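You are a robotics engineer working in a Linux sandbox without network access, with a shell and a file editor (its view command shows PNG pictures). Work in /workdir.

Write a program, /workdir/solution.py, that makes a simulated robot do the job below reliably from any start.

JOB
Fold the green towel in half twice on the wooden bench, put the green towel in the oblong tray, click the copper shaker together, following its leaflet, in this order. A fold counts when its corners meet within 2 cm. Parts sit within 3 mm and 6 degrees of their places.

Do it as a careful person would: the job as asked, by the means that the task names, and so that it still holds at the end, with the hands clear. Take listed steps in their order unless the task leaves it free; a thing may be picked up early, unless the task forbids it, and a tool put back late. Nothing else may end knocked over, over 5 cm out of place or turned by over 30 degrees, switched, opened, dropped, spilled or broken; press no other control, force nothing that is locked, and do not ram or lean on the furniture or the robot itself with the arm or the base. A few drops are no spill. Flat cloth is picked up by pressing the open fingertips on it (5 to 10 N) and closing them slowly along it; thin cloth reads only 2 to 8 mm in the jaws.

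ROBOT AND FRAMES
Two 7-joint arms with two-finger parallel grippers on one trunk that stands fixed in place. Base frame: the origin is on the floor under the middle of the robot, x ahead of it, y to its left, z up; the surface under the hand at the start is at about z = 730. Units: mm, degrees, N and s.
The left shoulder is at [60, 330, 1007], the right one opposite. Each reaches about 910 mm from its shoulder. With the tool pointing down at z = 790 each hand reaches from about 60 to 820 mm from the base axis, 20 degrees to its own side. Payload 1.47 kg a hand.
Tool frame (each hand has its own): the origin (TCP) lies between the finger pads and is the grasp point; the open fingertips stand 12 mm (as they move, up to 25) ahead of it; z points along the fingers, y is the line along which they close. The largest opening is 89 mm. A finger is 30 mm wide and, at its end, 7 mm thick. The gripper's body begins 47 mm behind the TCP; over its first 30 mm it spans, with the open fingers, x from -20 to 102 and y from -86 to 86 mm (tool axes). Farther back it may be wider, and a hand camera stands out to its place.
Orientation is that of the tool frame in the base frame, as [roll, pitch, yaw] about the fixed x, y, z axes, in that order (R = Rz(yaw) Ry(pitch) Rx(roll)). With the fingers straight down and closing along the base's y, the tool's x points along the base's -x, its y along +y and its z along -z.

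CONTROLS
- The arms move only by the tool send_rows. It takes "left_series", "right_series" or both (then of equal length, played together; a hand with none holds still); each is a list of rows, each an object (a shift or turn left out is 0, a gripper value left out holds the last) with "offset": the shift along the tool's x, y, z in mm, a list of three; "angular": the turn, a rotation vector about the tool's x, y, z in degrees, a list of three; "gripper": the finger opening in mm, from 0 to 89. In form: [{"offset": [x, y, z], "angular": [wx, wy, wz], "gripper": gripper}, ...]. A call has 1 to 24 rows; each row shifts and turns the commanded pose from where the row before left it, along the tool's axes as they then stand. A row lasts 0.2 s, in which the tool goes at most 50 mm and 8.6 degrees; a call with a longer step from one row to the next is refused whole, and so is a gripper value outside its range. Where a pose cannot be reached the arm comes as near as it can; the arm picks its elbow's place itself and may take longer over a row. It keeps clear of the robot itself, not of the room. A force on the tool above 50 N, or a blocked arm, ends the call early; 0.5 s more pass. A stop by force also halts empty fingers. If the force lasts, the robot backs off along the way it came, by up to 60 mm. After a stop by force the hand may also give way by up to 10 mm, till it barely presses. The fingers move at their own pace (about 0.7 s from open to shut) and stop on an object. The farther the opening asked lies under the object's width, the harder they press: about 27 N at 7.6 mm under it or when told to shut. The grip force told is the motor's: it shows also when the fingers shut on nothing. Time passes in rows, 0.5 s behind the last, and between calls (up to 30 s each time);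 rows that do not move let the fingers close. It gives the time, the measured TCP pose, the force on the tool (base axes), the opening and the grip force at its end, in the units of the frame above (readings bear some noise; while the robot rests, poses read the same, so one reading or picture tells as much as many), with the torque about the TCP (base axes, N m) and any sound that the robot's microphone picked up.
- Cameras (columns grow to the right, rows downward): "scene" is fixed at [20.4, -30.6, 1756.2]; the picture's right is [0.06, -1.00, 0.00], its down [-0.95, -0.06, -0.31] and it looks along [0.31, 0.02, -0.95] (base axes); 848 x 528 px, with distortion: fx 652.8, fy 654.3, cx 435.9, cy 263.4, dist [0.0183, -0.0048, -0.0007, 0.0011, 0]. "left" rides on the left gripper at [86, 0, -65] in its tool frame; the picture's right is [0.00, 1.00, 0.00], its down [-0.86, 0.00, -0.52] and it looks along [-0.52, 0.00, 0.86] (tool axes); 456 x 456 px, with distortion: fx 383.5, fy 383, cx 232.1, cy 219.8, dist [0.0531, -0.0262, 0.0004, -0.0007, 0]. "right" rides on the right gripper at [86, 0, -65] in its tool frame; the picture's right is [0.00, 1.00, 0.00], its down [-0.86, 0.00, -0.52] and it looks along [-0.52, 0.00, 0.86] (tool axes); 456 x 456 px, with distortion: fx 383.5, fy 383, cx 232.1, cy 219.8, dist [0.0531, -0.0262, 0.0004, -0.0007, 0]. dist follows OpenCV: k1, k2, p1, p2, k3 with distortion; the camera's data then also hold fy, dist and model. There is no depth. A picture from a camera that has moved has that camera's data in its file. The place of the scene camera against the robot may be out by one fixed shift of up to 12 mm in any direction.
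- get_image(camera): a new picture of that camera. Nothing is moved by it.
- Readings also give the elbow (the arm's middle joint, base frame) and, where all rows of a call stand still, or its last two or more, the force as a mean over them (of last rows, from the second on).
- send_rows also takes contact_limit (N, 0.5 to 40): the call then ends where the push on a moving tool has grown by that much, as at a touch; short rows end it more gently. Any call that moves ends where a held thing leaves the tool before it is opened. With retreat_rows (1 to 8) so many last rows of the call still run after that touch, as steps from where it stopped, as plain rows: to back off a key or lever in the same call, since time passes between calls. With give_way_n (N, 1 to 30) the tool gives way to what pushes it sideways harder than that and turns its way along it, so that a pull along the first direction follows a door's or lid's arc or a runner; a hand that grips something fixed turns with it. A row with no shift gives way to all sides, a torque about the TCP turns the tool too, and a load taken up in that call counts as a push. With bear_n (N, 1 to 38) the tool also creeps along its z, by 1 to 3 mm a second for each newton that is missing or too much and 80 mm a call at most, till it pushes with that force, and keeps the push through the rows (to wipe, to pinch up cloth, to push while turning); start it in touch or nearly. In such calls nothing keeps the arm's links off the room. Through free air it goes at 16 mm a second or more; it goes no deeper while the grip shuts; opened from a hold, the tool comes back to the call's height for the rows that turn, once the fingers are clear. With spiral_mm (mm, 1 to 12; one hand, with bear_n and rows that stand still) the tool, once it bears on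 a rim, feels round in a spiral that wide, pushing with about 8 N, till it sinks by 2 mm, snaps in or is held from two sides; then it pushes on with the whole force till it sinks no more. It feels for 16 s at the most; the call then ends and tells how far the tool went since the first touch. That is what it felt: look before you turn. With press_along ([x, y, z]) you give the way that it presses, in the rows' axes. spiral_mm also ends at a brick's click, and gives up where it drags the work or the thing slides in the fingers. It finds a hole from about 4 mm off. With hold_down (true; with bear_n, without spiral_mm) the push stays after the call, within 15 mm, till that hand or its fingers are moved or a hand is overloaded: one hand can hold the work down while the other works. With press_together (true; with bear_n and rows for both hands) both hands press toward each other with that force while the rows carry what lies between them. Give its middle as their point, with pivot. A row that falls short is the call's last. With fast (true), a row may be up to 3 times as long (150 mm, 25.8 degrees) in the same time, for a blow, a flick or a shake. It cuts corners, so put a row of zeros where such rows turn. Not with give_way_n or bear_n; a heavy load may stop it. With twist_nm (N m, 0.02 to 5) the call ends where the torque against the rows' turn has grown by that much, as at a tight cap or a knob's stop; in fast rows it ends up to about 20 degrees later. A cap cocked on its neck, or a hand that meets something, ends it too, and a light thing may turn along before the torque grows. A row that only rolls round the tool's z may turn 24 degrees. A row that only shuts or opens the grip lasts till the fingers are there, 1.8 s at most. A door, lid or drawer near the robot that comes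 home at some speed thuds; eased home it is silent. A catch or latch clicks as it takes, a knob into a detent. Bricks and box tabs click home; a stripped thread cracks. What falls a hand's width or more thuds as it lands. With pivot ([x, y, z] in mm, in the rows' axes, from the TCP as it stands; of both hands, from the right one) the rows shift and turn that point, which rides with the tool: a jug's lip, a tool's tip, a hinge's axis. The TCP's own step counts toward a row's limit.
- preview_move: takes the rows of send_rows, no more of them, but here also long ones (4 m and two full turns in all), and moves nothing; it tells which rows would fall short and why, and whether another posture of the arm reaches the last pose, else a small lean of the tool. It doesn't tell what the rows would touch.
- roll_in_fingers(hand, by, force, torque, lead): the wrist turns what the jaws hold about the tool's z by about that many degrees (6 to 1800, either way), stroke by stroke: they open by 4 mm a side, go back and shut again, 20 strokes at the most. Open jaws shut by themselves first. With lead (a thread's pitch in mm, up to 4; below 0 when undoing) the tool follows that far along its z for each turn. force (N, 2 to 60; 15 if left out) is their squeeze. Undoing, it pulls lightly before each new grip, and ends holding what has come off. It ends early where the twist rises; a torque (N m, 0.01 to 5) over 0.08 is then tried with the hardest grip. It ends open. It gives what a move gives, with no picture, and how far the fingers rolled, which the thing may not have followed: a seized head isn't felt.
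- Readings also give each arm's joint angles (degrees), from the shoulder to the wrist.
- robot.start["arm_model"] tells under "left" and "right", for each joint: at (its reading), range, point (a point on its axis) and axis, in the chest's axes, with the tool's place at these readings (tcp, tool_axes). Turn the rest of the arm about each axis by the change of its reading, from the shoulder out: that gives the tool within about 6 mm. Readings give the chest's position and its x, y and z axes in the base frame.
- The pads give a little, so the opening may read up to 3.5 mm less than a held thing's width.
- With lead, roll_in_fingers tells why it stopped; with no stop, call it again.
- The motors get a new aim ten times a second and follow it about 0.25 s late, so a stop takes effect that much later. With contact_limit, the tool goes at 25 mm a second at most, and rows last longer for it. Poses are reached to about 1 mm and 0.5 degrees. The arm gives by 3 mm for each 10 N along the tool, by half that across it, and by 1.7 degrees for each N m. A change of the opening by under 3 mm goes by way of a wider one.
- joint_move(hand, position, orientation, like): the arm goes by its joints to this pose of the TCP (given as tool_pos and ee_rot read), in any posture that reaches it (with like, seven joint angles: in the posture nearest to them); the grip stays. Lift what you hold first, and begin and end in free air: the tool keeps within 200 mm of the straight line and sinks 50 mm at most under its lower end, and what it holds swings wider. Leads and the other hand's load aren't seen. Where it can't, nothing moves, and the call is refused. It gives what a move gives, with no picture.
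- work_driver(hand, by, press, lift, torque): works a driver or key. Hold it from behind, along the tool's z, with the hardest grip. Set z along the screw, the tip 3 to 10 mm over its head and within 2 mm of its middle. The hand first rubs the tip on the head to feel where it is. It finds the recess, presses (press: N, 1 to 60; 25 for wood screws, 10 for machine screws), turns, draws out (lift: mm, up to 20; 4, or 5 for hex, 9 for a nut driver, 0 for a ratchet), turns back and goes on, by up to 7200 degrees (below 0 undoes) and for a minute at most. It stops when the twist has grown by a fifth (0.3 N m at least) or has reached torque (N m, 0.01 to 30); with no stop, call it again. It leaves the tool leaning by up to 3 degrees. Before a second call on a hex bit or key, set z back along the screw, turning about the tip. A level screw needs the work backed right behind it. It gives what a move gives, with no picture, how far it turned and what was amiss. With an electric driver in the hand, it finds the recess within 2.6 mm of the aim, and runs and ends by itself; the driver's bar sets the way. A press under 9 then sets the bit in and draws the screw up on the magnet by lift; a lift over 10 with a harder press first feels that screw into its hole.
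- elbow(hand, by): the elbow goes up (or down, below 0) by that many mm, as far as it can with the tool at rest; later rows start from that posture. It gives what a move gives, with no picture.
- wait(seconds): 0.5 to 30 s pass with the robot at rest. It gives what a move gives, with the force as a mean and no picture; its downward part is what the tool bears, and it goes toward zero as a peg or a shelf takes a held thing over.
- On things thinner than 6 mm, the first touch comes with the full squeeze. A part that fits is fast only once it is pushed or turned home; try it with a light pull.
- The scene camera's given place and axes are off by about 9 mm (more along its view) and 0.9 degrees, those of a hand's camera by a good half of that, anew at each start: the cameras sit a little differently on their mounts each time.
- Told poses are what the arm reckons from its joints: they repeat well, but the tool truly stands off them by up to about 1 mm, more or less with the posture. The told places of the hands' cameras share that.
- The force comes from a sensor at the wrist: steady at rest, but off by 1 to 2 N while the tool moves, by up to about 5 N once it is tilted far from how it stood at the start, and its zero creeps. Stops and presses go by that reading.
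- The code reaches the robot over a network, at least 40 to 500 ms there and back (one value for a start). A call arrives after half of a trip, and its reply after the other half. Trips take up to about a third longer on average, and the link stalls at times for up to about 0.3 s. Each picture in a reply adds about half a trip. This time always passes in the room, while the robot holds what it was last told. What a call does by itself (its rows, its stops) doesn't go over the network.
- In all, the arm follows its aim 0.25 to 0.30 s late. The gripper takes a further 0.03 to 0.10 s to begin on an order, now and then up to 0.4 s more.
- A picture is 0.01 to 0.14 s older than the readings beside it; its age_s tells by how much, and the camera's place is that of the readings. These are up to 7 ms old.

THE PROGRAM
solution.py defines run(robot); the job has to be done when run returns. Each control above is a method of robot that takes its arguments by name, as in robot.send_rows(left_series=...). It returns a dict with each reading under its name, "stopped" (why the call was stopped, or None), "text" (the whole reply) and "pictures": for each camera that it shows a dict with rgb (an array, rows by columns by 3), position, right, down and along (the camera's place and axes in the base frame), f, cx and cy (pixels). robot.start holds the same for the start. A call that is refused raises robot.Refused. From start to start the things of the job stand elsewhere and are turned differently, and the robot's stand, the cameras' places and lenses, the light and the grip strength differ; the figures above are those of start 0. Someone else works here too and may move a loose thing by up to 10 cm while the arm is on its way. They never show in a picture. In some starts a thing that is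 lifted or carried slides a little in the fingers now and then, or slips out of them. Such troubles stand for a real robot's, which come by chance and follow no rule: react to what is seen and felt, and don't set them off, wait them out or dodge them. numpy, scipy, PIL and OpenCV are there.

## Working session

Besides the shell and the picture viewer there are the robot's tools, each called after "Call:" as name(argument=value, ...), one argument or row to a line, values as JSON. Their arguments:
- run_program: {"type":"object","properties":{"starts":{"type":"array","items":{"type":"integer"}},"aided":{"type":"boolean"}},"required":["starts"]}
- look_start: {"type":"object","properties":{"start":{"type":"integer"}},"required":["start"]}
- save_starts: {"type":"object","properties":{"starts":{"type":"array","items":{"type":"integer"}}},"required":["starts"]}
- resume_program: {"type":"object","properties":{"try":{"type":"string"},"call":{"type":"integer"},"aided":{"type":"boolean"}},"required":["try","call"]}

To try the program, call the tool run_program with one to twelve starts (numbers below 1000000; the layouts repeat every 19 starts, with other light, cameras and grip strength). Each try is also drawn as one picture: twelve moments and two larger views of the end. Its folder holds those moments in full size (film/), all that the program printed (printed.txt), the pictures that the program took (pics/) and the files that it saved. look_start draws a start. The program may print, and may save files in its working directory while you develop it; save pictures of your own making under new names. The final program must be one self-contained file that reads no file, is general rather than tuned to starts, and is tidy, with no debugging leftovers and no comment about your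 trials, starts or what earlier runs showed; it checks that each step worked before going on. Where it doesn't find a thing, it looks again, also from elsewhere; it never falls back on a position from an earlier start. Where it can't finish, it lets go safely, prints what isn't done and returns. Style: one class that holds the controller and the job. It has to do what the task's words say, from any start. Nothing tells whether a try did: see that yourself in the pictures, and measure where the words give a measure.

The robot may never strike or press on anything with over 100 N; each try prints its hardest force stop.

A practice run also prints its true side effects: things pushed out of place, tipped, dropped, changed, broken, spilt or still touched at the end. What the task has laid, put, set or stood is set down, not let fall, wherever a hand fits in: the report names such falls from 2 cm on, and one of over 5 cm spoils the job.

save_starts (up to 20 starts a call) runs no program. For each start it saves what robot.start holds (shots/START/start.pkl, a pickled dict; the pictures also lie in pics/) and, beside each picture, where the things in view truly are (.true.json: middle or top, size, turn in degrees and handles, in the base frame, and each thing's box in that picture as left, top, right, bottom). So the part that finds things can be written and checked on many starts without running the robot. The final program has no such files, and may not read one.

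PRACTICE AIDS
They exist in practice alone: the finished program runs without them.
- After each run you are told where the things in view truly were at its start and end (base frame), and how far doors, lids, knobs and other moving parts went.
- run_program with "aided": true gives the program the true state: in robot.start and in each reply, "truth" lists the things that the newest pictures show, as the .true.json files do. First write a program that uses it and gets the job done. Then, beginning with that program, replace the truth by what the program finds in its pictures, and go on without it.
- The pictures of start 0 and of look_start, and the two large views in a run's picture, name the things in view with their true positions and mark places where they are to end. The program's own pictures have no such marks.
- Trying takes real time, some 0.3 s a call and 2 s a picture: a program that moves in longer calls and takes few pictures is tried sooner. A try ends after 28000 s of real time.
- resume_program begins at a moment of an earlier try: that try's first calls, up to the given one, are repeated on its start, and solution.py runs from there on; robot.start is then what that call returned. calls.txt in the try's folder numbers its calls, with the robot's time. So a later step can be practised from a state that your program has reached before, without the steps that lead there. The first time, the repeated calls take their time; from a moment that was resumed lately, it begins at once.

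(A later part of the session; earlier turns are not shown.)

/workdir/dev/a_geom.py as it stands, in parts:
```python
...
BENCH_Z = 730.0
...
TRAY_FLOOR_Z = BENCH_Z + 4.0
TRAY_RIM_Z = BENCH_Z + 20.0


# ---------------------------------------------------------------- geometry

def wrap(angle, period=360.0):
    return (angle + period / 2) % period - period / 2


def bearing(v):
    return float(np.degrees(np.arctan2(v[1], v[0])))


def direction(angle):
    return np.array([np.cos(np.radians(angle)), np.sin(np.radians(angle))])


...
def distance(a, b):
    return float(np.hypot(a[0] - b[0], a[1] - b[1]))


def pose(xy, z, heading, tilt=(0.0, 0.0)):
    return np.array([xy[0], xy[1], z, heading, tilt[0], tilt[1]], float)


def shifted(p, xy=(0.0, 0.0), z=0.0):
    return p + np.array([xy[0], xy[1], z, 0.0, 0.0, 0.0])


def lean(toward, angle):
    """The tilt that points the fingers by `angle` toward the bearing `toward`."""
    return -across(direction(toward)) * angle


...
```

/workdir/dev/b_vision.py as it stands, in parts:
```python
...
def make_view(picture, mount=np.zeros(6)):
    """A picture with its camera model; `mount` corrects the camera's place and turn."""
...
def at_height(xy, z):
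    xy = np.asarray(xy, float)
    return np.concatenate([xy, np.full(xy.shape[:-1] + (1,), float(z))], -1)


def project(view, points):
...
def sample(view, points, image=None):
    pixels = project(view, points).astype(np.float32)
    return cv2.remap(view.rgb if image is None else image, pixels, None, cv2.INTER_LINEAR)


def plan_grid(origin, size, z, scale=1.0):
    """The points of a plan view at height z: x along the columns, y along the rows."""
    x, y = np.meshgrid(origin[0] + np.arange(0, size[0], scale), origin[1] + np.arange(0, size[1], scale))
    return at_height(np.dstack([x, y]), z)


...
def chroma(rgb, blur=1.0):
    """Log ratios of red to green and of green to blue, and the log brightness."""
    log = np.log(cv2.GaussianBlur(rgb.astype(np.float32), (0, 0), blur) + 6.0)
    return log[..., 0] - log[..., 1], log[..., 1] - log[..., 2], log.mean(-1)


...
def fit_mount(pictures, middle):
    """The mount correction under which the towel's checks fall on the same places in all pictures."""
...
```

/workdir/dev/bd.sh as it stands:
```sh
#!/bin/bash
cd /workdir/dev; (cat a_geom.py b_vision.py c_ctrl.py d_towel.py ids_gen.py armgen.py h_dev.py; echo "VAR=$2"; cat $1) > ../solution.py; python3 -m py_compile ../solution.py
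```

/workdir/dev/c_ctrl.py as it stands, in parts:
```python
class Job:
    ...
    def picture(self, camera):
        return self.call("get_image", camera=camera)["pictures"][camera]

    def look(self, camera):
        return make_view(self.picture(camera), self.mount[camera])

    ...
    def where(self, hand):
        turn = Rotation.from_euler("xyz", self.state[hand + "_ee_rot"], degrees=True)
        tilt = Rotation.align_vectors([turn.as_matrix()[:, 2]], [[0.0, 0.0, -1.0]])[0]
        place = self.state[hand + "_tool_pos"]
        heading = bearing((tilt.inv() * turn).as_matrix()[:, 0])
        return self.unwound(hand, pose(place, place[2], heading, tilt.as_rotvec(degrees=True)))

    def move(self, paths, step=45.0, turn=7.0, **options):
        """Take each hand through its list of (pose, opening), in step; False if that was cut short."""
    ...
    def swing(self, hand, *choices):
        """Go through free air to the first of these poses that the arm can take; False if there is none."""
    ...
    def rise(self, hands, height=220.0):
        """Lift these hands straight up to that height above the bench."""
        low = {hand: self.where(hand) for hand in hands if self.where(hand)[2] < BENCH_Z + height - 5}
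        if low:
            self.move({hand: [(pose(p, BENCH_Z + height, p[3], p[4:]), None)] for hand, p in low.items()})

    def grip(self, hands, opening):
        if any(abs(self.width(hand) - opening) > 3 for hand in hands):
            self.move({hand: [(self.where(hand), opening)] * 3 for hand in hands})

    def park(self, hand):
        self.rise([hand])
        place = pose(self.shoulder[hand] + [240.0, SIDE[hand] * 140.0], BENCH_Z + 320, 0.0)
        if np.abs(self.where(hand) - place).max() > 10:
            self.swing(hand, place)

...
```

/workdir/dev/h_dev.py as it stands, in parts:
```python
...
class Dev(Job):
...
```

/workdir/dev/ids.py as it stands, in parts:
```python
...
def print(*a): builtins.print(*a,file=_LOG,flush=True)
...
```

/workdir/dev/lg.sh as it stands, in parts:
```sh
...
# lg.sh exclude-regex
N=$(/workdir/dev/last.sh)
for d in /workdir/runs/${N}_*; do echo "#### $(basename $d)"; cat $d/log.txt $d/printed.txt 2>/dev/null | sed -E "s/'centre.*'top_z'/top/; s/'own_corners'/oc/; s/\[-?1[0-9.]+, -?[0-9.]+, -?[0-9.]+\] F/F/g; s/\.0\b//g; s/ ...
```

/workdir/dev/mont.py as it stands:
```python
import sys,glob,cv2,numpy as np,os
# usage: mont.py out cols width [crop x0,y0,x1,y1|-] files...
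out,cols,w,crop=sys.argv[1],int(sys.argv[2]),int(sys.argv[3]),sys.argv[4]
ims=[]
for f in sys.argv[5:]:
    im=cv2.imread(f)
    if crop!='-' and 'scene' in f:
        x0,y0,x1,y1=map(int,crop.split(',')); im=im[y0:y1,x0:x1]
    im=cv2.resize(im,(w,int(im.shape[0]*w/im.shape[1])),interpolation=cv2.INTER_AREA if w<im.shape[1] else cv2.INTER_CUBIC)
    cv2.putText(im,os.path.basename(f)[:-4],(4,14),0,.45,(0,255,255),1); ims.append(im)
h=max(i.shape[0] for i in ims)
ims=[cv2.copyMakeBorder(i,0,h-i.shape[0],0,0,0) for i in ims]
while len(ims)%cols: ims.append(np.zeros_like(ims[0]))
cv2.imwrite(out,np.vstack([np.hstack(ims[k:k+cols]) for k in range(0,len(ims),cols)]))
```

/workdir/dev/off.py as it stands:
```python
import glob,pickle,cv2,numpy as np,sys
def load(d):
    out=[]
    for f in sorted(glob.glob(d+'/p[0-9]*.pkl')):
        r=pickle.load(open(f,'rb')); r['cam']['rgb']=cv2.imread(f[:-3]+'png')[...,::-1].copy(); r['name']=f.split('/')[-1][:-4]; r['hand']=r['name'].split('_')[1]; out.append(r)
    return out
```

View /workdir/my/a.png

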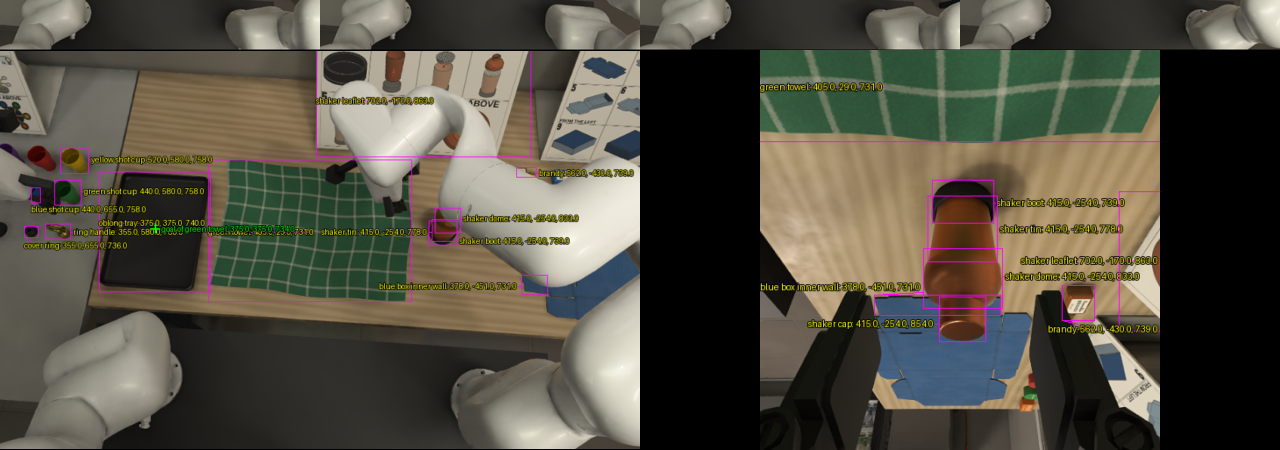

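```bash
cd /workdir/dev && cat > g2.py <<'E'
NAMES=dict(boot='shaker boot',tin='shaker tin',strainer='strainer',dome='shaker dome',cap='shaker cap')
def pt(s,tag,*ns):
    print('  parts',tag,[(n,s.truth[NAMES[n]]['centre'][:2],s.truth[NAMES[n]]['foot_top_z'],s.truth[NAMES[n]]['tilt']) for n in ns])
def run(robot):
    s=Dev(robot); h='right'; s.rise([h],300); s.look('scene')
    t=np.array(s.truth['shaker cap']['centre'][:2]); A=('boot','tin','dome','cap')
    s.swing(h,pose(t,980,0)); s.grip([h],0)
    s.move({h:[(pose(t,863+25+8,0),0)]},step=20); s.move({h:[(pose(t,863+25-8,0),0)]},step=2,contact_limit=4); pt(s,'touch',*A)
    for F in (15,36):
        s.move({h:[(s.where(h),0)]*12},bear_n=F); pt(s,F,*A)
    s.rise([h],200); s.grip([h],60); s.move({h:[(pose(t,847+24.5,0),60)]},step=10); s.grip([h],20)
    s.move({h:[(shifted(s.where(h),z=8),None)]},step=2); pt(s,'pull',*A)
    s.move({h:[(shifted(s.where(h),z=-10),None)]},step=2,contact_limit=4); s.grip([h],89); s.rise([h],300)
    for y in (-70,-270):
        s.swing(h,pose((520,y),935,180,lean(0,35))) ; s.look(h)
    s.park(h); s.swing('left',pose((480,-60),960,0,lean(-15,85)),pose((480,-40),960,0,lean(-15,75))); s.look('left')
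E
./bd.sh g2.py "{}"; tail -3 ../runs/020_start0/calls.txt | cut -c1-200
```

```text
78 172.4 s send_rows
79 173.8 s joint_move
80 174.0 s get_image
```

Call:
resume_program(
  try="020_start0",
  call=80,
  aided=true,
)

```text
start 0: the program ran to its end; ended at 220 s after 24 calls; force stops 0; side effects: none; picture: runs/021_start0/film.png
truly, at the start (base frame, mm): green towel middle [405.0, 29.0, 731.0], its own corners [[563.0, 244.0, 731.0], [262.0, 247.0, 731.0], [254.0, -176.0, 731.0], [554.0, -179.0, 732.0]], 100% lying open; wooden bench top [499.0, -251.0, 730.0], turned 90.0 degrees; tray top [375.0, 375.0, 734.0], turned -90.0 degrees; shaker boot middle [414.0, -257.0, 739.0], turned 8.0 degrees; shaker tin middle [443.0, -345.0, 774.0], turned -84.0 degrees; strainer middle [294.0, -267.0, 737.0], turned 77.0 degrees; shaker dome middle [514.0, -225.0, 751.0], turned 74.0 degrees; shaker cap middle [264.0, -369.0, 739.0], turned -141.0 degrees; brandy middle [562.0, -430.0, 739.0], turned -90.0 degrees; blue box left front ear middle [494.0, -504.0, 731.0], turned to -0.0 degrees (shut 90.0, open 0.0); blue box inner wall middle [378.0, -451.0, 731.0], turned to 0.0 degrees (shut 90.0, open 0.0); curacao middle [562.0, -535.0, 739.0], turned -90.0 degrees; blue box wall top middle [378.0, -478.0, 731.0], turned to -0.0 degrees (shut 90.0, open 0.0); blue box front wall middle [378.0, -505.0, 731.0], turned to -0.0 degrees (shut 90.0, open 0.0); blue box left side middle [494.0, -616.0, 731.0], turned to 0.0 degrees (shut 90.0, open 0.0); shaker leaflet middle [702.0, -170.0, 863.0], turned -90.0 degrees
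truly, at the end (base frame, mm): green towel middle [405.0, 29.0, 731.0], its own corners [[563.0, 244.0, 731.0], [262.0, 247.0, 731.0], [254.0, -176.0, 731.0], [554.0, -179.0, 732.0]], 100% lying open; wooden bench top [499.0, -251.0, 730.0], turned 90.0 degrees; shaker boot middle [418.0, -254.0, 739.0], turned 7.0 degrees; shaker tin middle [419.0, -254.0, 778.0], turned -75.0 degrees; shaker dome middle [419.0, -254.0, 833.0], turned 76.0 degrees; shaker cap middle [419.0, -254.0, 853.0], turned -134.0 degrees; shaker leaflet middle [702.0, -170.0, 863.0], turned -90.0 degrees; blue box right front ear middle [263.0, -504.0, 731.0], turned to -0.0 degrees (shut 90.0, open 0.0); blue box wall top middle [378.0, -478.0, 731.0], turned to -0.0 degrees (shut 90.0, open 0.0); blue box inner wall middle [378.0, -451.0, 731.0], turned to 0.0 degrees (shut 90.0, open 0.0); blue box front wall middle [378.0, -505.0, 731.0], turned to -0.0 degrees (shut 90.0, open 0.0); blue box right side middle [263.0, -616.0, 731.0], turned to 0.0 degrees (shut 90.0, open 0.0); blue box middle [378.0, -616.0, 731.0], turned -180.0 degrees; blue box left front ear middle [494.0, -504.0, 731.0], turned to -0.0 degrees (shut 90.0, open 0.0); blue box left side middle [494.0, -616.0, 731.0], turned to 0.0 degrees (shut 90.0, open 0.0); brandy middle [562.0, -430.0, 739.0], turned -90.0 degrees
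truly, parts that move: blue box left front ear turns from 90 (shut) to 0 (open) degrees: -0 at the start, -0 to -0 on the way, -0 at the end; blue box inner wall turns from 90 (shut) to 0 (open) degrees: 0 at the start, 0 to 0 on the way, 0 at the end; blue box wall top turns from 90 (shut) to 0 (open) degrees: -0 at the start, -0 to -0 on the way, -0 at the end; blue box front wall turns from 90 (shut) to 0 (open) degrees: -0 at the start, -0 to -0 on the way, -0 at the end; blue box left side turns from 90 (shut) to 0 (open) degrees: 0 at the start, 0 to 0 on the way, 0 at the end; blue box right front ear turns from 90 (shut) to 0 (open) degrees: -0 at the start, -0 to -0 on the way, -0 at the end; blue box right side turns from 90 (shut) to 0 (open) degrees: 0 at the start, 0 to 0 on the way, 0 at the end
```

```bash
cd /workdir && for k in 0; do grep -E "parts|\[run|!!" runs/021_start$k/log.txt | grep -v joint_move | sed -E "s/\.0\b//g; s/J\[[^]]*\]//g; s/, /,/g; s/\[run<[a-z_<>]*\]//" | cut -c1-330; done; ls runs/021_start0/*.png; python3 dev/mont.py my/a.png 2 800 - runs/021_start0/p004_*.png runs/021_start0/p003_*.png
```

```text
#5   t=181.7 r [414.9,-253.7,895.8] [0,0,0] F[-0.2,0.3,0.4] w0 g20.9  M[-0.06,-0.01,-0.01]
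#6   t=183.7 r [414.7,-253.5,888.2] [0,0,0] F[0.2,0,0.9] w0 g20.5  M[0,0.01,-0.01]
    !! stopped in row 7 (right hand): the force on the tool changed by as much as was asked; the commanded pose now lies on the row's line,as far along as the tool got
  parts touch [('boot',[415,-254],[730,748],0),('tin',[415,-254],[734,822],0),('dome',[415,-254],[812,855],0),('cap',[415,-254],[844,863],0)]
#7  B t=186.9 r [416.5,-253.4,886.9] [0,0,0] F[-2.1,-0.9,14.6] w0 g20.6  M[-0.02,0.17,0]
    !! heard: snap
  parts 15 [('boot',[415,-254],[730,748],0),('tin',[417,-254],[733,822],0),('dome',[417,-253],[811,855],0),('cap',[417,-253],[843,862],0)]
#8  B t=190.1 r [418.9,-253.1,886.6] [0,0,0] F[-7.4,-1.8,35.7] w0 g21.5  M[-0.04,0.59,0.01]
  parts 36 [('boot',[417,-254],[730,748],0),('tin',[419,-253],[733,822],1),('dome',[419,-253],[811,855],1),('cap',[419,-253],[843,862],0)]
#11   t=194.9 r [415,-253.8,870.8] [0,0,0] F[-0.1,0.4,-0.3] w60 g0  M[-0.06,-0.02,0]
#13   t=198.6 r [415.4,-253.8,879.8] [0,0,0] F[-0.1,0,-1.5] w32.8 g26.9  M[-0.01,0.01,-0.02]
  parts pull [('boot',[418,-254],[730,748],0),('tin',[419,-253],[742,830],0),('dome',[419,-253],[820,863],0),('cap',[419,-253],[851,870],0)]
#14   t=200.8 r [415.2,-253.9,872.2] [0,0,0] F[-0.3,0,-1.8] w32.8 g27.6  M[-0.01,-0.03,0]
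    !! stopped in row 6 (right hand): the force on the tool changed by as much as was asked; the commanded pose now lies on the row's line,as far along as the tool got
runs/021_start0/film.png
runs/021_start0/p001_scene.png
runs/021_start0/p002_right.png
runs/021_start0/p003_right.png
runs/021_start0/p004_left.png
```

View /workdir/my/a.png

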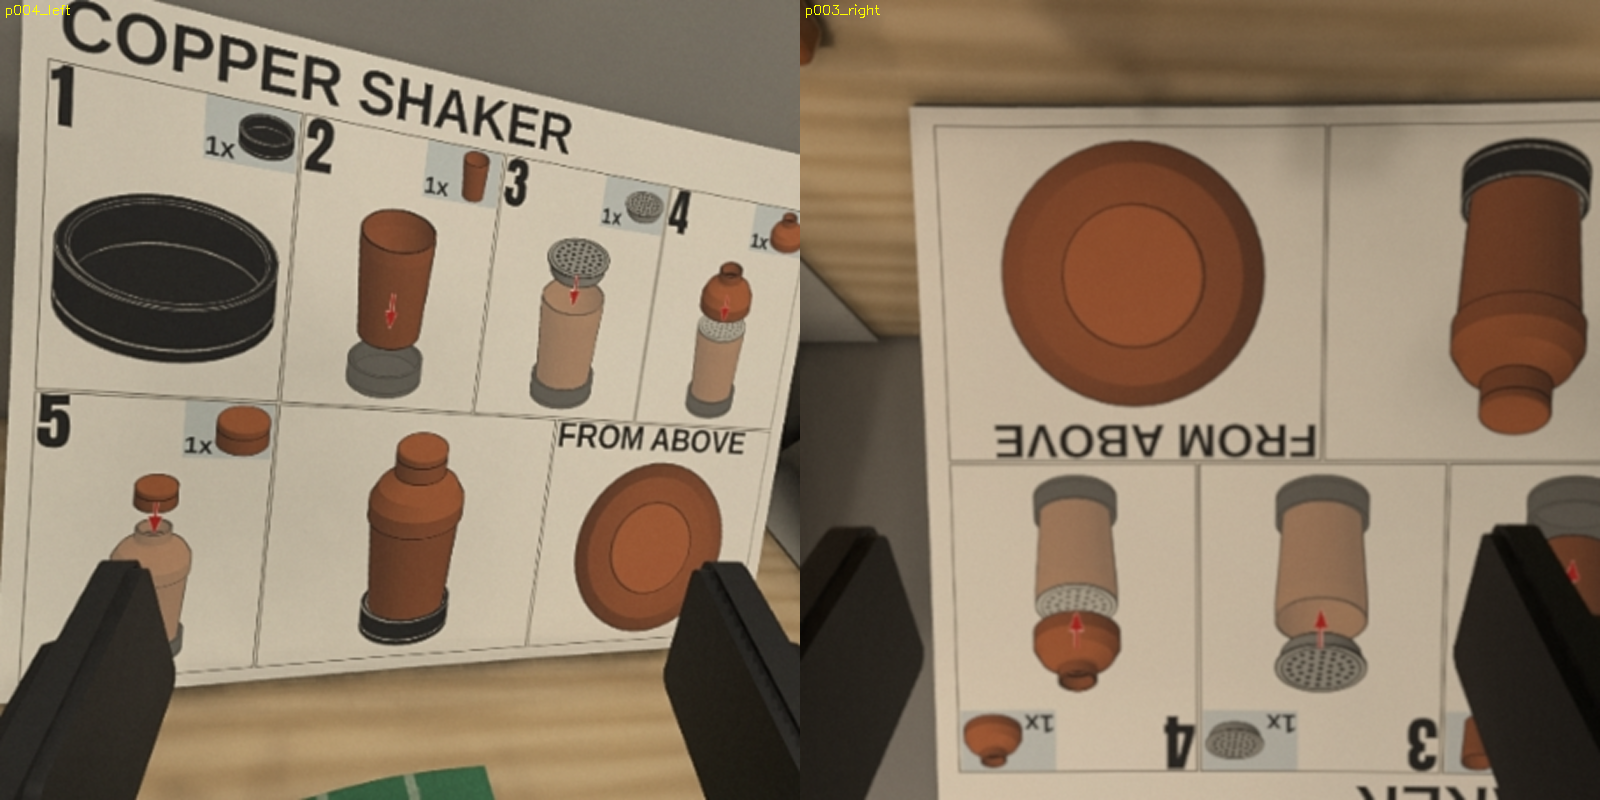

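```bash
cd /workdir
python3 - <<'E'
import json,numpy as np,glob,cv2,sys
sys.path.insert(0,'dev'); exec(open('dev/a_geom.py').read()+open('dev/b_vision.py').read())
N=['shaker boot','shaker tin','strainer','shaker dome','shaker cap']
for k in range(19):
    T={}
    for kk in (k,k+19):
        for f in glob.glob(f'shots/{kk}/pics/*.true.json'):
            j=json.load(open(f)); j=j if isinstance(j,list) else j.get('things',j)
            for t in j: T[t['name']]=t
    P={n:np.array(T[n]['centre'][:2]) for n in N if n in T}
    L=T.get('shaker leaflet'); 
    u=direction(L['yaw']+90); foot=np.array(L['centre'][:2])-u*96.5
    print(k,' '.join(f"{n.split()[-1][:3]}({int(p[0])},{int(p[1])}) b{int(distance(p,P[N[0]])) if N[0] in P else -1} n{int(min(distance(p,q) for m,q in P.items() if m!=n))} L{int((foot-p)@u)}" for n,p in P.items()),'Ly',L['centre'][1],L['yaw'])
W=[]
for f in sorted(glob.glob('shots/*/pics/000_*.png')):
    r,y,l=chroma(cv2.imread(f)[...,::-1]); m=(r>.02)&(r<.4)&(y>.18)&(y<.7)&(l>4.2)
    if m.mean()>.05: W.append([np.median(r[m]),np.median(y[m]),np.median(l[m])])
print(np.percentile(W,[0,5,50,95,100],axis=0).round(2))
E
```

```text
0 boo(414,-257) b0 n92 L191 tin(443,-345) b92 n92 L162 str(294,-267) b120 n106 L311 dom(514,-225) b104 n104 L91 cap(264,-369) b187 n106 L341 Ly -170.0 -90.0Traceback (most recent call last):
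  File "<stdin>", line 12, in <module>
TypeError: 'NoneType' object is not subscriptable
```

```bash
cd /workdir && python3 - <<'E'
import json,numpy as np,glob,cv2,sys
sys.path.insert(0,'dev'); exec(open('dev/a_geom.py').read()+open('dev/b_vision.py').read())
N=['shaker boot','shaker tin','strainer','shaker dome','shaker cap']
for k in range(19):
    T={}
    for kk in (k,k+19,k+38):
        for f in glob.glob(f'shots/{kk}/pics/*.true.json'):
            j=json.load(open(f)); j=j if isinstance(j,list) else j.get('things',j)
            for t in j: T[t['name']]=t
    P={n:np.array(T[n]['centre'][:2]) for n in N if n in T}
    L=T.get('shaker leaflet',dict(yaw=-90,centre=[2000,0])); 
    u=direction(L['yaw']+90); foot=np.array(L['centre'][:2])-u*96.5
    print(k,' '.join(f"{n.split()[-1][0]}({int(p[0])},{int(p[1])})n{int(min(distance(p,q) for m,q in P.items() if m!=n))}" for n,p in P.items()),'L',int(min((foot-p)@u for p in P.values())),L['centre'][1],L['yaw'])
W=[]
for f in sorted(glob.glob('shots/*/pics/000_*.png')):
    r,y,l=chroma(cv2.imread(f)[...,::-1]); m=(r>.02)&(r<.4)&(y>.18)&(y<.7)&(l>4.2)
    if m.mean()>.05: W.append([np.median(r[m]),np.median(y[m]),np.median(l[m])])
print(np.percentile(W,[0,5,50,95,100],axis=0).round(2))
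E
```

```text
0 b(414,-257)n92 t(443,-345)n92 s(294,-267)n106 d(514,-225)n104 c(264,-369)n106 L 91 -170.0 -90.0
1 b(499,-354)n88 t(654,-279)n159 s(495,-266)n88 d(405,-267)n90 c(381,-362)n97 L 1249 0 -90
2 b(463,-249)n115 t(456,-364)n115 s(349,-268)n115 d(591,-318)n97 c(616,-224)n97 L 1287 0 -90
3 b(609,-368)n94 t(680,-458)n89 s(471,-418)n90 d(703,-371)n89 c(550,-462)n90 L 1200 0 -90
4 b(462,-243)n104 t(525,-385)n127 s(342,-294)n81 d(570,-266)n110 c(361,-215)n81 L 72 -161.0 -89.0
5 b(503,-258)n98 t(540,-371)n110 s(405,-259)n98 d(603,-280)n102 c(369,-358)n105 L 93 -135.0 -86.0
6 b(387,-353)n97 t(287,-370)n101 s(227,-257)n101 d(480,-324)n97 c(328,-254)n101 L 1423 0 -90
7 b(495,-143)n101 t(571,-295)n86 s(394,-156)n101 d(632,-202)n111 c(486,-279)n86 L 73 -70.0 -90.0
8 b(582,-407)n73 t(494,-433)n83 s(498,-350)n83 d(674,-408)n92 c(574,-480)n73 L 1229 0 -90
9 b(574,-214)n100 t(545,-310)n100 s(430,-239)n80 d(692,-240)n120 c(414,-318)n80 L 1211 0 -90
10 b(479,-192)n111 t(436,-315)n130 s(346,-190)n112 d(568,-259)n111 c(281,-282)n112 L 87 -120.0 -90.0
11 b(399,-235)n94 t(576,-190)n129 s(301,-185)n110 d(519,-306)n129 c(339,-308)n94 L 77 -113.0 -90.0
12 b(593,-330)n97 t(471,-272)n104 s(492,-374)n104 d(708,-354)n103 c(629,-421)n97 L 1195 0 -90
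13 b(616,-306)n115 t(642,-427)n123 s(518,-367)n78 d(738,-315)n122 c(448,-403)n78 L 1165 0 -90
14 b(418,-223)n98 t(519,-294)n97 s(425,-321)n97 d(523,-196)n98 c(303,-345)n124 L 101 -87.0 -90.0
15 b(668,-314)n95 t(548,-342)n74 s(408,-224)n148 d(670,-219)n95 c(475,-356)n74 L 1233 0 -90
16 b(472,-175)n104 t(456,-278)n104 s(360,-131)n120 d(626,-163)n84 c(634,-247)n84 L 68 -35.0 -90.0
17 b(447,-424)n96 t(736,-310)n168 s(454,-289)n114 d(568,-296)n91 c(533,-380)n91 L 1167 0 -90
18 b(648,-273)n107 t(570,-189)n114 s(557,-331)n104 d(436,-205)n131 c(453,-335)n104 L 1255 0 -90
[[0.07 0.2  4.41]
 [0.1  0.25 4.59]
 [0.17 0.31 4.82]
 [0.2  0.35 5.05]
 [0.22 0.36 5.13]]
```

```bash
cd /workdir/dev && python3 - <<'E'
s=open('a_geom.py').read()
s=s.replace('''TRAY_RIM_Z = BENCH_Z + 20.0
''','''TRAY_RIM_Z = BENCH_Z + 20.0

# The shaker's parts in the leaflet's order. rings: radius and height of the circles that make the outline;
# seat: the foot's height in the finished shaker; hold: how far above the foot the fingertips end.
PARTS = {
    "boot": SimpleNamespace(colour="black", rings=[(29, 0), (29, 18)], seat=0.0, hold=4.0, snaps=False),
    "tin": SimpleNamespace(colour="copper", rings=[(22.5, 0), (29, 88)], seat=4.0, hold=60.0, snaps=False),
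    "strainer": SimpleNamespace(colour="pale", rings=[(24, 0), (29, 12), (29, 13.5)], seat=80.0, hold=9.0, snaps=False),
    "dome": SimpleNamespace(colour="copper", rings=[(32, 0), (32, 12), (26, 25), (14, 43)], seat=81.5, hold=2.5, snaps=True),
    "cap": SimpleNamespace(colour="copper", rings=[(17, 0), (17, 19)], seat=113.0, hold=5.0, snaps=True),
}
''')
open('a_geom.py','w').write(s)
E
cat > b2_parts.py <<'E'


# ---------------------------------------------------------------- seeing the shaker's parts

def ramp(value, low, high):
    return np.clip((value - low) / (high - low), 0.0, 1.0).astype(np.float32)


def colour_maps(view):
    """How much each pixel looks like each material, judged against the wood in the same picture."""
    red, yellow, light = chroma(view.rgb, 0.8)
    wood = (red > 0.03) & (red < 0.35) & (yellow > 0.18) & (yellow < 0.55) & (light > 3.9)
    if wood.mean() < 0.01:
        wood[:] = True
    red, yellow, light = (channel - np.median(channel[wood]) for channel in (red, yellow, light))
    grey = ramp(red + yellow, -0.13, -0.28) * ramp(red, -0.5, -0.35)
    return {"copper": ramp(red, 0.08, 0.25),
            "black": ramp(light, -0.55, -0.85) * ramp(red, 0.2, 0.05) * ramp(red, -0.55, -0.4),
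            "pale": grey * ramp(light, -0.95, -0.7)}


def silhouette(view, part, places, foot_z, count=32):
    """Points on the outline of the part at each of `places`, and the ways out from it, on the bench's plane."""
    normals = direction(np.arange(count) * 360.0 / count).T
    radius, height = np.array(part.rings, float).T
    zoom = (view.position[2] - BENCH_Z) / (view.position[2] - foot_z - height)
    centres = view.position[:2] + (places[:, None] - view.position[:2]) * zoom[:, None]
    outermost = np.argmax(centres @ normals.T + (radius * zoom)[:, None], axis=1)
    rim = np.take_along_axis(centres, outermost[..., None], 1) + (radius * zoom)[outermost][..., None] * normals
    return rim, normals


def likeness(view, colour, part, places, foot_z):
    """For each place, how well the part's outline parts its own colour from others."""
    rim, normals = silhouette(view, part, places, foot_z)
    inner, outer = (sample(view, at_height(rim + way * normals, BENCH_Z), colour) for way in (-2.5, 2.5))
    core = sample(view, at_height((rim + rim.mean(1, keepdims=True)) / 2, BENCH_Z), colour)
    return np.maximum(inner - outer, 0).mean(1) * (0.8 + 0.2 * core.mean(1))


def fit_outline(view, part, place, foot_z):
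    """`place` moved so that the part's outline falls on the picture's edges, and the share of it that does."""
    image = cv2.GaussianBlur(view.rgb.astype(np.float32), (0, 0), 0.7)
    ways, share = np.arange(-3.0, 3.1, 0.25), 0.0
    for _ in range(3):
        rim, normals = silhouette(view, part, place[None], foot_z, 72)
        moved = silhouette(view, part, place + np.eye(2), foot_z, 72)[0]
        slopes = np.column_stack([*((moved - rim) * normals).sum(-1), np.ones(72)])
        profiles = sample(view, at_height(rim[0][:, None] + ways[:, None] * normals[:, None], BENCH_Z), image)
        steps = np.linalg.norm(np.gradient(profiles, axis=1), axis=2)
        weights = (steps / (steps.max(1, keepdims=True) + 1e-6)) ** 6 + 1e-9
        edges = weights @ ways / weights.sum(1)
        trust = ramp(steps.max(1), 0.0, np.median(steps.max(1)) / 2 + 1e-6)
        fit = least_squares(lambda x: trust * (slopes @ x - edges), np.zeros(3), loss="cauchy", f_scale=0.4)
        place, share = place + fit.x[:2], np.mean(np.abs(slopes @ fit.x - edges) < 0.8)
    return place, share, fit.x[2]


def see_part(view, name, around, span, foot_z=BENCH_Z):
    """Where the part stands upright within `span` of `around`, or None."""
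    part = PARTS[name]
    colour = colour_maps(view)[part.colour]
    places = plan_grid(np.asarray(around[:2]) - span, (2 * span, 2 * span), foot_z + part.rings[-1][1], 3.0)
    pixels = project(view, places)
    places = places[((pixels > 10) & (pixels < np.array(view.rgb.shape[1::-1]) - 10)).all(-1)][:, :2]
    if not len(places):
        return None
    scores = np.concatenate([likeness(view, colour, part, places[k:k + 20000], foot_z)
                             for k in range(0, len(places), 20000)])
    place, share, grow = fit_outline(view, part, places[np.argmax(scores)], foot_z)
    return place, scores.max(), share, grow, np.max(scores[np.linalg.norm(places - place, axis=1) > 30], initial=0)
E
cat > t3.py <<'E'
import sys,time; sys.path.insert(0,'/workdir/dev')
from off import load
exec(''.join(open('/workdir/dev/'+f).read() for f in('a_geom.py','b_vision.py','b2_parts.py')))
NAMES=dict(boot='shaker boot',tin='shaker tin',strainer='strainer',dome='shaker dome',cap='shaker cap')
for k in (0,10,11,12):
    R=load(f'/workdir/runs/006_start{k}'); T=R[-1]['truth']
    cal=[r['cam'] for r in R if r['hand']=='right' and r['tag']=='cal']
    m=fit_mount(cal,np.array(T['green towel']['centre'][:2])); print(k,None if m is None else m.round(2))
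    if m is None: m=fit_mount(cal[:3],np.array(T['green towel']['centre'][:2]))
    if m is None: continue
    if k==0: R+=load('/workdir/runs/020_start0')[1:]
    for r in R:
        if r['hand']!='right' or r['tag']=='cal': continue
        v=make_view(r['cam'],m); o=[]; T=r['truth']
        for n in PARTS:
            if NAMES[n] not in T: continue
            c=np.array(T[NAMES[n]]['centre']); px=project(v,c); fz=T[NAMES[n]]['foot_top_z'][0]
            if abs(fz-730)>1 and abs(fz-730-PARTS[n].seat)>1: continue
            a=see_part(v,n,c[:2]+[7,8],200,730 if fz<732 else 730+PARTS[n].seat)
            if a is None: continue
            vis=(px>40).all() and (px<416).all()
            e=a[0]-c[:2]
            o.append(f"{n[0]}{'' if vis else '?'}"+(f" {e[0]:.1f},{e[1]:.1f}" if np.abs(e).max()<10 else ' XX')+f" s{a[1]:.2f}/{a[4]:.2f} e{a[2]:.1f} g{a[3]:.1f}" if vis or a[1]>.4 else '')
        print(' ',r['name'][1:4],' | '.join(x for x in o if x).replace('0.','.'))
E
time python3 t3.py
```

```text
0 [ 4.31  1.34 -0.57  0.09 -0.51 -0.11]
  013 b 3.7,.1 s.90/.10 e.9 g-.3 | t 3.7,-.5 s.93/.36 e1.0 g-1.2 | s 2.7,-.5 s.74/.32 e1.0 g.2 | d 3.8,.6 s.70/.61 e1.0 g-1.5 | c 5.2,-.6 s.46/.30 e.8 g-1.4
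  014 b 1.4,1.1 s.96/.12 e.9 g-.4 | t 1.1,-.4 s.90/.28 e.7 g.0 | s .4,.3 s.94/.31 e1.0 g-.1 | d 1.5,1.8 s.67/.50 e.8 g-1.4 | c 3.0,-.1 s.70/.33 e.6 g-.6
  015 b 1.5,1.0 s.99/.30 e.8 g.1 | t 1.5,1.3 s.57/.28 e.4 g.6 | s -.0,-.2 s.95/.32 e.9 g.2 | d 1.4,1.7 s.68/.35 e.7 g-1.2 | c? XX s.40/.37 e.4 g-.2
  016 b .7,1.2 s.88/.31 e.9 g.1 | t 1.6,.0 s1.00/.22 e1.0 g-1.4 | d 1.2,.6 s.67/.34 e.6 g-.8
  017 b 1.3,2.1 s.79/.29 e.9 g-.1 | s .3,1.4 s.90/.25 e1.0 g.1 | c 1.5,1.5 s.82/.25 e.7 g-.5
  018 b .7,-.6 s.94/.29 e.9 g.1 | d 2.3,1.0 s.95/.22 e.7 g.2 | c? XX s.46/.19 e.6 g1.7
  019 s 2.0,4.4 s.96/.22 e.7 g-2.0 | c 1.9,1.0 s.60/.04 e.8 g-1.4
  002 b .8,-.3 s.82/.30 e1.0 g-.2 | t 1.2,-1.5 s.64/.22 e.8 g.5 | s XX s.38/.27 e.4 g-.8 | d 1.1,.3 s.69/.31 e.6 g-1.3 | c -.5,-2.1 s.52/.37 e.7 g-.8
  003 b -.1,.3 s.88/.15 e1.0 g-.0 | t -.1,-1.0 s.71/.23 e.8 g.9
  004 b? .6,1.2 s.58/.31 e1.0 g-.7 | s -.0,4.6 s.55/.29 e.6 g-.1 | c .6,.1 s.64/.50 e.9 g-1.1
  005 b .3,-1.5 s.94/.26 e.9 g-.3 | t 1.2,-3.3 s.56/.29 e.7 g1.3 | d 1.6,.2 s.83/.29 e.6 g-1.6
  006 s .1,.9 s.88/.29 e.9 g-.1 | c .6,1.5 s.71/.14 e.8 g-1.0
  007 b 1.0,.0 s.97/.35 e.9 g-.1 | t 1.5,-.7 s.99/.33 e.9 g-1.6 | s -.5,-.5 s.93/.33 e1.0 g.1 | d 1.1,.3 s.73/.47 e.9 g-1.2 | c .5,-1.0 s.81/.30 e.8 g-.6
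  008 b 1.2,-.3 s.41/.31 e.7 g.2 | d? XX s.41/.30 e.5 g.3
  009 b 1.6,-.7 s.39/.28 e.7 g.3 | t 1.3,5.0 s.47/.12 e.4 g2.3 | d? XX s.48/.33 e.6 g1.5
  010 b XX s.39/.37 e.4 g.5 | t .6,-.2 s.94/.31 e.8 g-1.3 | s -.5,.2 s.88/.35 e.9 g.3 | d .6,1.3 s.68/.41 e1.0 g-1.3 | c 1.7,-.1 s.74/.29 e.7 g-.7
  011 b XX s.37/.36 e.4 g-.1 | t .7,-.3 s.42/.11 e.4 g-.6 | c .4,-1.0 s.37/.35 e.7 g-1.2
  012 b .9,-.7 s.38/.33 e.7 g.2 | t -.4,-3.5 s.31/.12 e.4 g-.5 | c? 2.0,-1.3 s.80/.35 e.6 g.3
  013 b XX s.40/.39 e.5 g.3 | t XX s.30/.18 e.4 g-.5 | s .2,-.6 s.77/.32 e.9 g.7 | d 1.0,.2 s.88/.32 e.8 g-1.2 | c .3,-1.3 s.79/.12 e.8 g-.6
  014 b .9,-.2 s.34/.31 e.7 g.0 | t -2.4,-3.2 s.41/.17 e.6 g.9 | s XX s.14/.13 e.4 g-.0 | c XX s.39/.36 e.5 g.2
  015 b 5.2,.1 s.39/.36 e.4 g-.6 | t -1.3,-.7 s.38/.12 e.5 g.3 | s XX s.09/.07 e.2 g-1.0 | d XX s.20/.09 e.3 g-.2
  016 b XX s.39/.33 e.4 g-.9 | t 1.6,2.2 s.56/.21 e1.0 g2.2 | s XX s.25/.24 e.3 g-.5 | d .1,1.6 s.54/.12 e.8 g-1.4 | c XX s.44/.43 e.4 g-.5
  017 b .8,-.2 s.33/.27 e.5 g.0 | t -2.0,.5 s.47/.29 e.6 g.6 | s XX s.15/.15 e.3 g-1.5 | d XX s.28/.25 e.3 g-.4
  018 b 1.6,-.4 s.36/.32 e.6 g.1 | t .1,-4.2 s.50/.21 e.5 g.1 | s XX s.13/.12 e.3 g-.7 | d -1.1,-2.6 s.28/.15 e.6 g.5 | c -.9,-1.7 s.35/.28 e.6 g.1
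  019 b XX s.28/.26 e.4 g-.4 | t XX s.51/.21 e.7 g1.6 | s XX s.24/.23 e.5 g.7 | d XX s.30/.22 e.6 g2.1 | c XX s.40/.34 e.5 g-.2
10 [ 3.25  0.61 -0.65  0.1   0.17 -0.3 ]
  013 b .2,.1 s.88/.37 e.9 g-.5 | t 1.0,.5 s.90/.40 e.9 g-2.3 | s 1.5,.3 s.97/.32 e1.0 g-.2 | d XX s.81/.79 e.8 g.1 | c 3.6,1.2 s.55/.30 e.6 g-1.5
  014 b .3,-1.4 s.84/.11 e1.0 g-.8 | t 1.8,-.8 s.82/.32 e.7 g-2.0 | s 2.0,-.9 s.98/.31 e1.0 g-.5 | d -.9,-.7 s.80/.57 e.8 g-1.7 | c 3.1,-.5 s.75/.31 e.8 g-.8
  015 b 1.0,-.4 s1.00/.39 e.8 g-.8 | s? 3.8,-.4 s.71/.30 e.7 g-.9 | d -1.5,1.3 s.57/.23 e.8 g-2.2
  016 b -.3,-3.4 s.80/.39 e.8 g-.9 | t 1.7,-.5 s.68/.13 e.9 g-2.5 | s 3.7,-2.4 s.50/.11 e.5 g-1.7
  017 b? -2.3,-.6 s.58/.33 e.6 g-.9 | s 1.1,-.3 s.97/.39 e1.0 g-.9 | c 3.6,2.4 s.83/.52 e.7 g-.6
  018 b 3.0,-1.8 s.60/.33 e.6 g-.8 | d 1.0,-.1 s.67/.27 e.8 g-1.9 | c? XX s.45/.16 e.7 g1.7
  019 s -.6,-2.1 s.93/.21 e.9 g-1.0 | c 1.4,-.7 s.84/.22 e.9 g-1.8
11 [-4.93  0.09 -8.26 -0.54  0.2  -0.8 ]
  013 b .2,.1 s.92/.29 e.9 g-.2 | t -2.5,.9 s.85/.40 e.8 g-.1 | s -1.1,-2.1 s.92/.36 e1.0 g.1 | d .8,2.0 s.77/.59 e1.0 g-1.7 | c XX s.31/.26 e.4 g-.5
  014 b -.1,-.5 s.83/.31 e.9 g-.5 | t -1.9,-.2 s.96/.41 e.8 g-.3 | s -.8,-2.4 s.97/.30 e.8 g-.5 | d 1.0,.9 s.77/.49 e.9 g-1.6 | c 1.9,-2.6 s.46/.33 e.7 g-1.5
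  015 b -.3,.3 s.96/.51 e.8 g-.3 | s -1.0,-1.9 s.78/.26 e.8 g-.2 | d .0,2.0 s.69/.13 e.9 g-1.6 | c 3.3,-1.2 s.63/.44 e.7 g.4
  016 t -.4,-.5 s.72/.25 e1.0 g-2.3 | d? 4.0,-.1 s.81/.41 e.8 g.0
  017 b -.5,1.8 s1.00/.48 e1.0 g-.4 | s -.7,-.7 s1.00/.31 e1.0 g-.2 | c? .9,1.1 s.83/.07 e.7 g-.7
  018 b -.5,.2 s.59/.19 e.5 g.9 | t XX s.22/.20 e.2 g.7 | d 1.3,1.0 s.73/.48 e.7 g-.5
  019 b -1.5,.3 s.74/.46 e.9 g-.3 | s -1.9,-1.7 s.98/.13 e1.0 g-.4 | c -.1,-.8 s.53/.21 e.9 g-2.1
12 [-0.29  3.7   2.35 -0.02  0.67 -0.15]
  013 b .5,-.7 s.81/.11 e.9 g-.5 | t 1.1,-.1 s.90/.13 e.6 g-2.3 | s 1.0,.2 s.77/.32 e1.0 g.0 | d .0,-.2 s.78/.34 e.9 g-1.7 | c 1.9,-.9 s.85/.41 e.8 g-.8
  014 b .6,-.7 s.84/.15 e1.0 g-.6 | t 1.6,-.9 s.75/.24 e.6 g-.5 | s 1.3,.6 s.94/.32 e1.0 g-.1 | d .6,-.5 s.72/.38 e.8 g-1.6 | c 2.3,-.4 s.94/.40 e.7 g-1.1
  015 b .3,-.1 s.98/.33 e.9 g-.3 | s 1.1,.7 s1.00/.28 e1.0 g-.3 | d? -.4,.6 s.72/.16 e.7 g-1.4 | c .6,.7 s.90/.44 e.7 g-.7
  016 b? -.4,-.0 s.74/.28 e1.0 g-.4 | t 1.1,.6 s.94/.05 e.9 g-2.3 | s .9,.8 s.91/.31 e1.0 g-.4
  017 b -.2,-.2 s.78/.28 e.8 g-.4 | t 1.8,-4.4 s.48/.12 e.3 g-2.1 | s .9,.7 s.98/.32 e1.0 g-.2 | c? XX s.48/.42 e.3 g-.8
  018 b 1.1,-.3 s.87/.27 e.8 g-.4 | d 1.5,.7 s.81/.29 e.8 g-.8 | c 4.2,.2 s.95/.45 e.7 g.2
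  019 b .4,-.8 s.92/.32 e.9 g-.4 | d .0,-.6 s.64/.16 e.8 g-1.5 | c 2.5,.4 s.93/.46 e.7 g-.6
real	0m27.735s
user	0m24.622s
sys	0m3.479s
```

```bash
cd /workdir/dev && cat > t4.py <<'E'
import sys,time; sys.path.insert(0,'/workdir/dev')
from off import load
exec(''.join(open('/workdir/dev/'+f).read() for f in('a_geom.py','b_vision.py','b2_parts.py')))
NAMES=dict(boot='shaker boot',tin='shaker tin',strainer='strainer',dome='shaker dome',cap='shaker cap')
M={0:[4.31,1.34,-0.57,0.09,-0.51,-0.11],10:[3.25,0.61,-0.65,0.1,0.17,-0.3],11:[-4.93,0.09,-8.26,-0.54,0.2,-0.8],12:[-0.29,3.7,2.35,-0.02,0.67,-0.15]}
ims=[]
for run,k,p,n in [(6,0,16,'tin'),(6,10,16,'tin'),(6,11,16,'tin'),(6,12,16,'tin'),(20,0,3,'tin'),(6,0,18,'dome'),(6,10,18,'dome'),(6,11,18,'dome'),(20,0,5,'dome'),(20,0,4,'strainer'),(6,0,19,'cap'),(6,10,19,'cap'),(6,11,19,'cap'),(6,11,17,'cap'),(20,0,6,'cap')]:
    r=load(f'/workdir/runs/{run:03d}_start{k}')[p-1]; v=make_view(r['cam'],np.array(M[k])); c=np.array(r['truth'][NAMES[n]]['centre'])
    px=project(v,c); S=383*(60 if n=='tin' and run==20 else 45 if n!='cap' else 28)/((c-v.position)@v.frame[:,2]); z=150/S
    A=np.array([[z,0,150-z*px[0]],[0,z,150-z*px[1]]]); im=cv2.warpAffine(v.rgb,A,(300,300),flags=cv2.INTER_CUBIC)[...,::-1].copy()
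    for rad,h in PARTS[n].rings:
        for q in project(v,at_height(c[:2]+rad*direction(np.arange(0,360,15)).T,730+h)): cv2.circle(im,tuple(int(round(x)) for x in A@[*q,1]),1,(0,255,0),-1)
    ims.append(im)
cv2.imwrite('/workdir/my/a.png',np.vstack([np.hstack(ims[k:k+5]) for k in(0,5,10)]))
E
python3 t4.py
```

```text
(no output)
```

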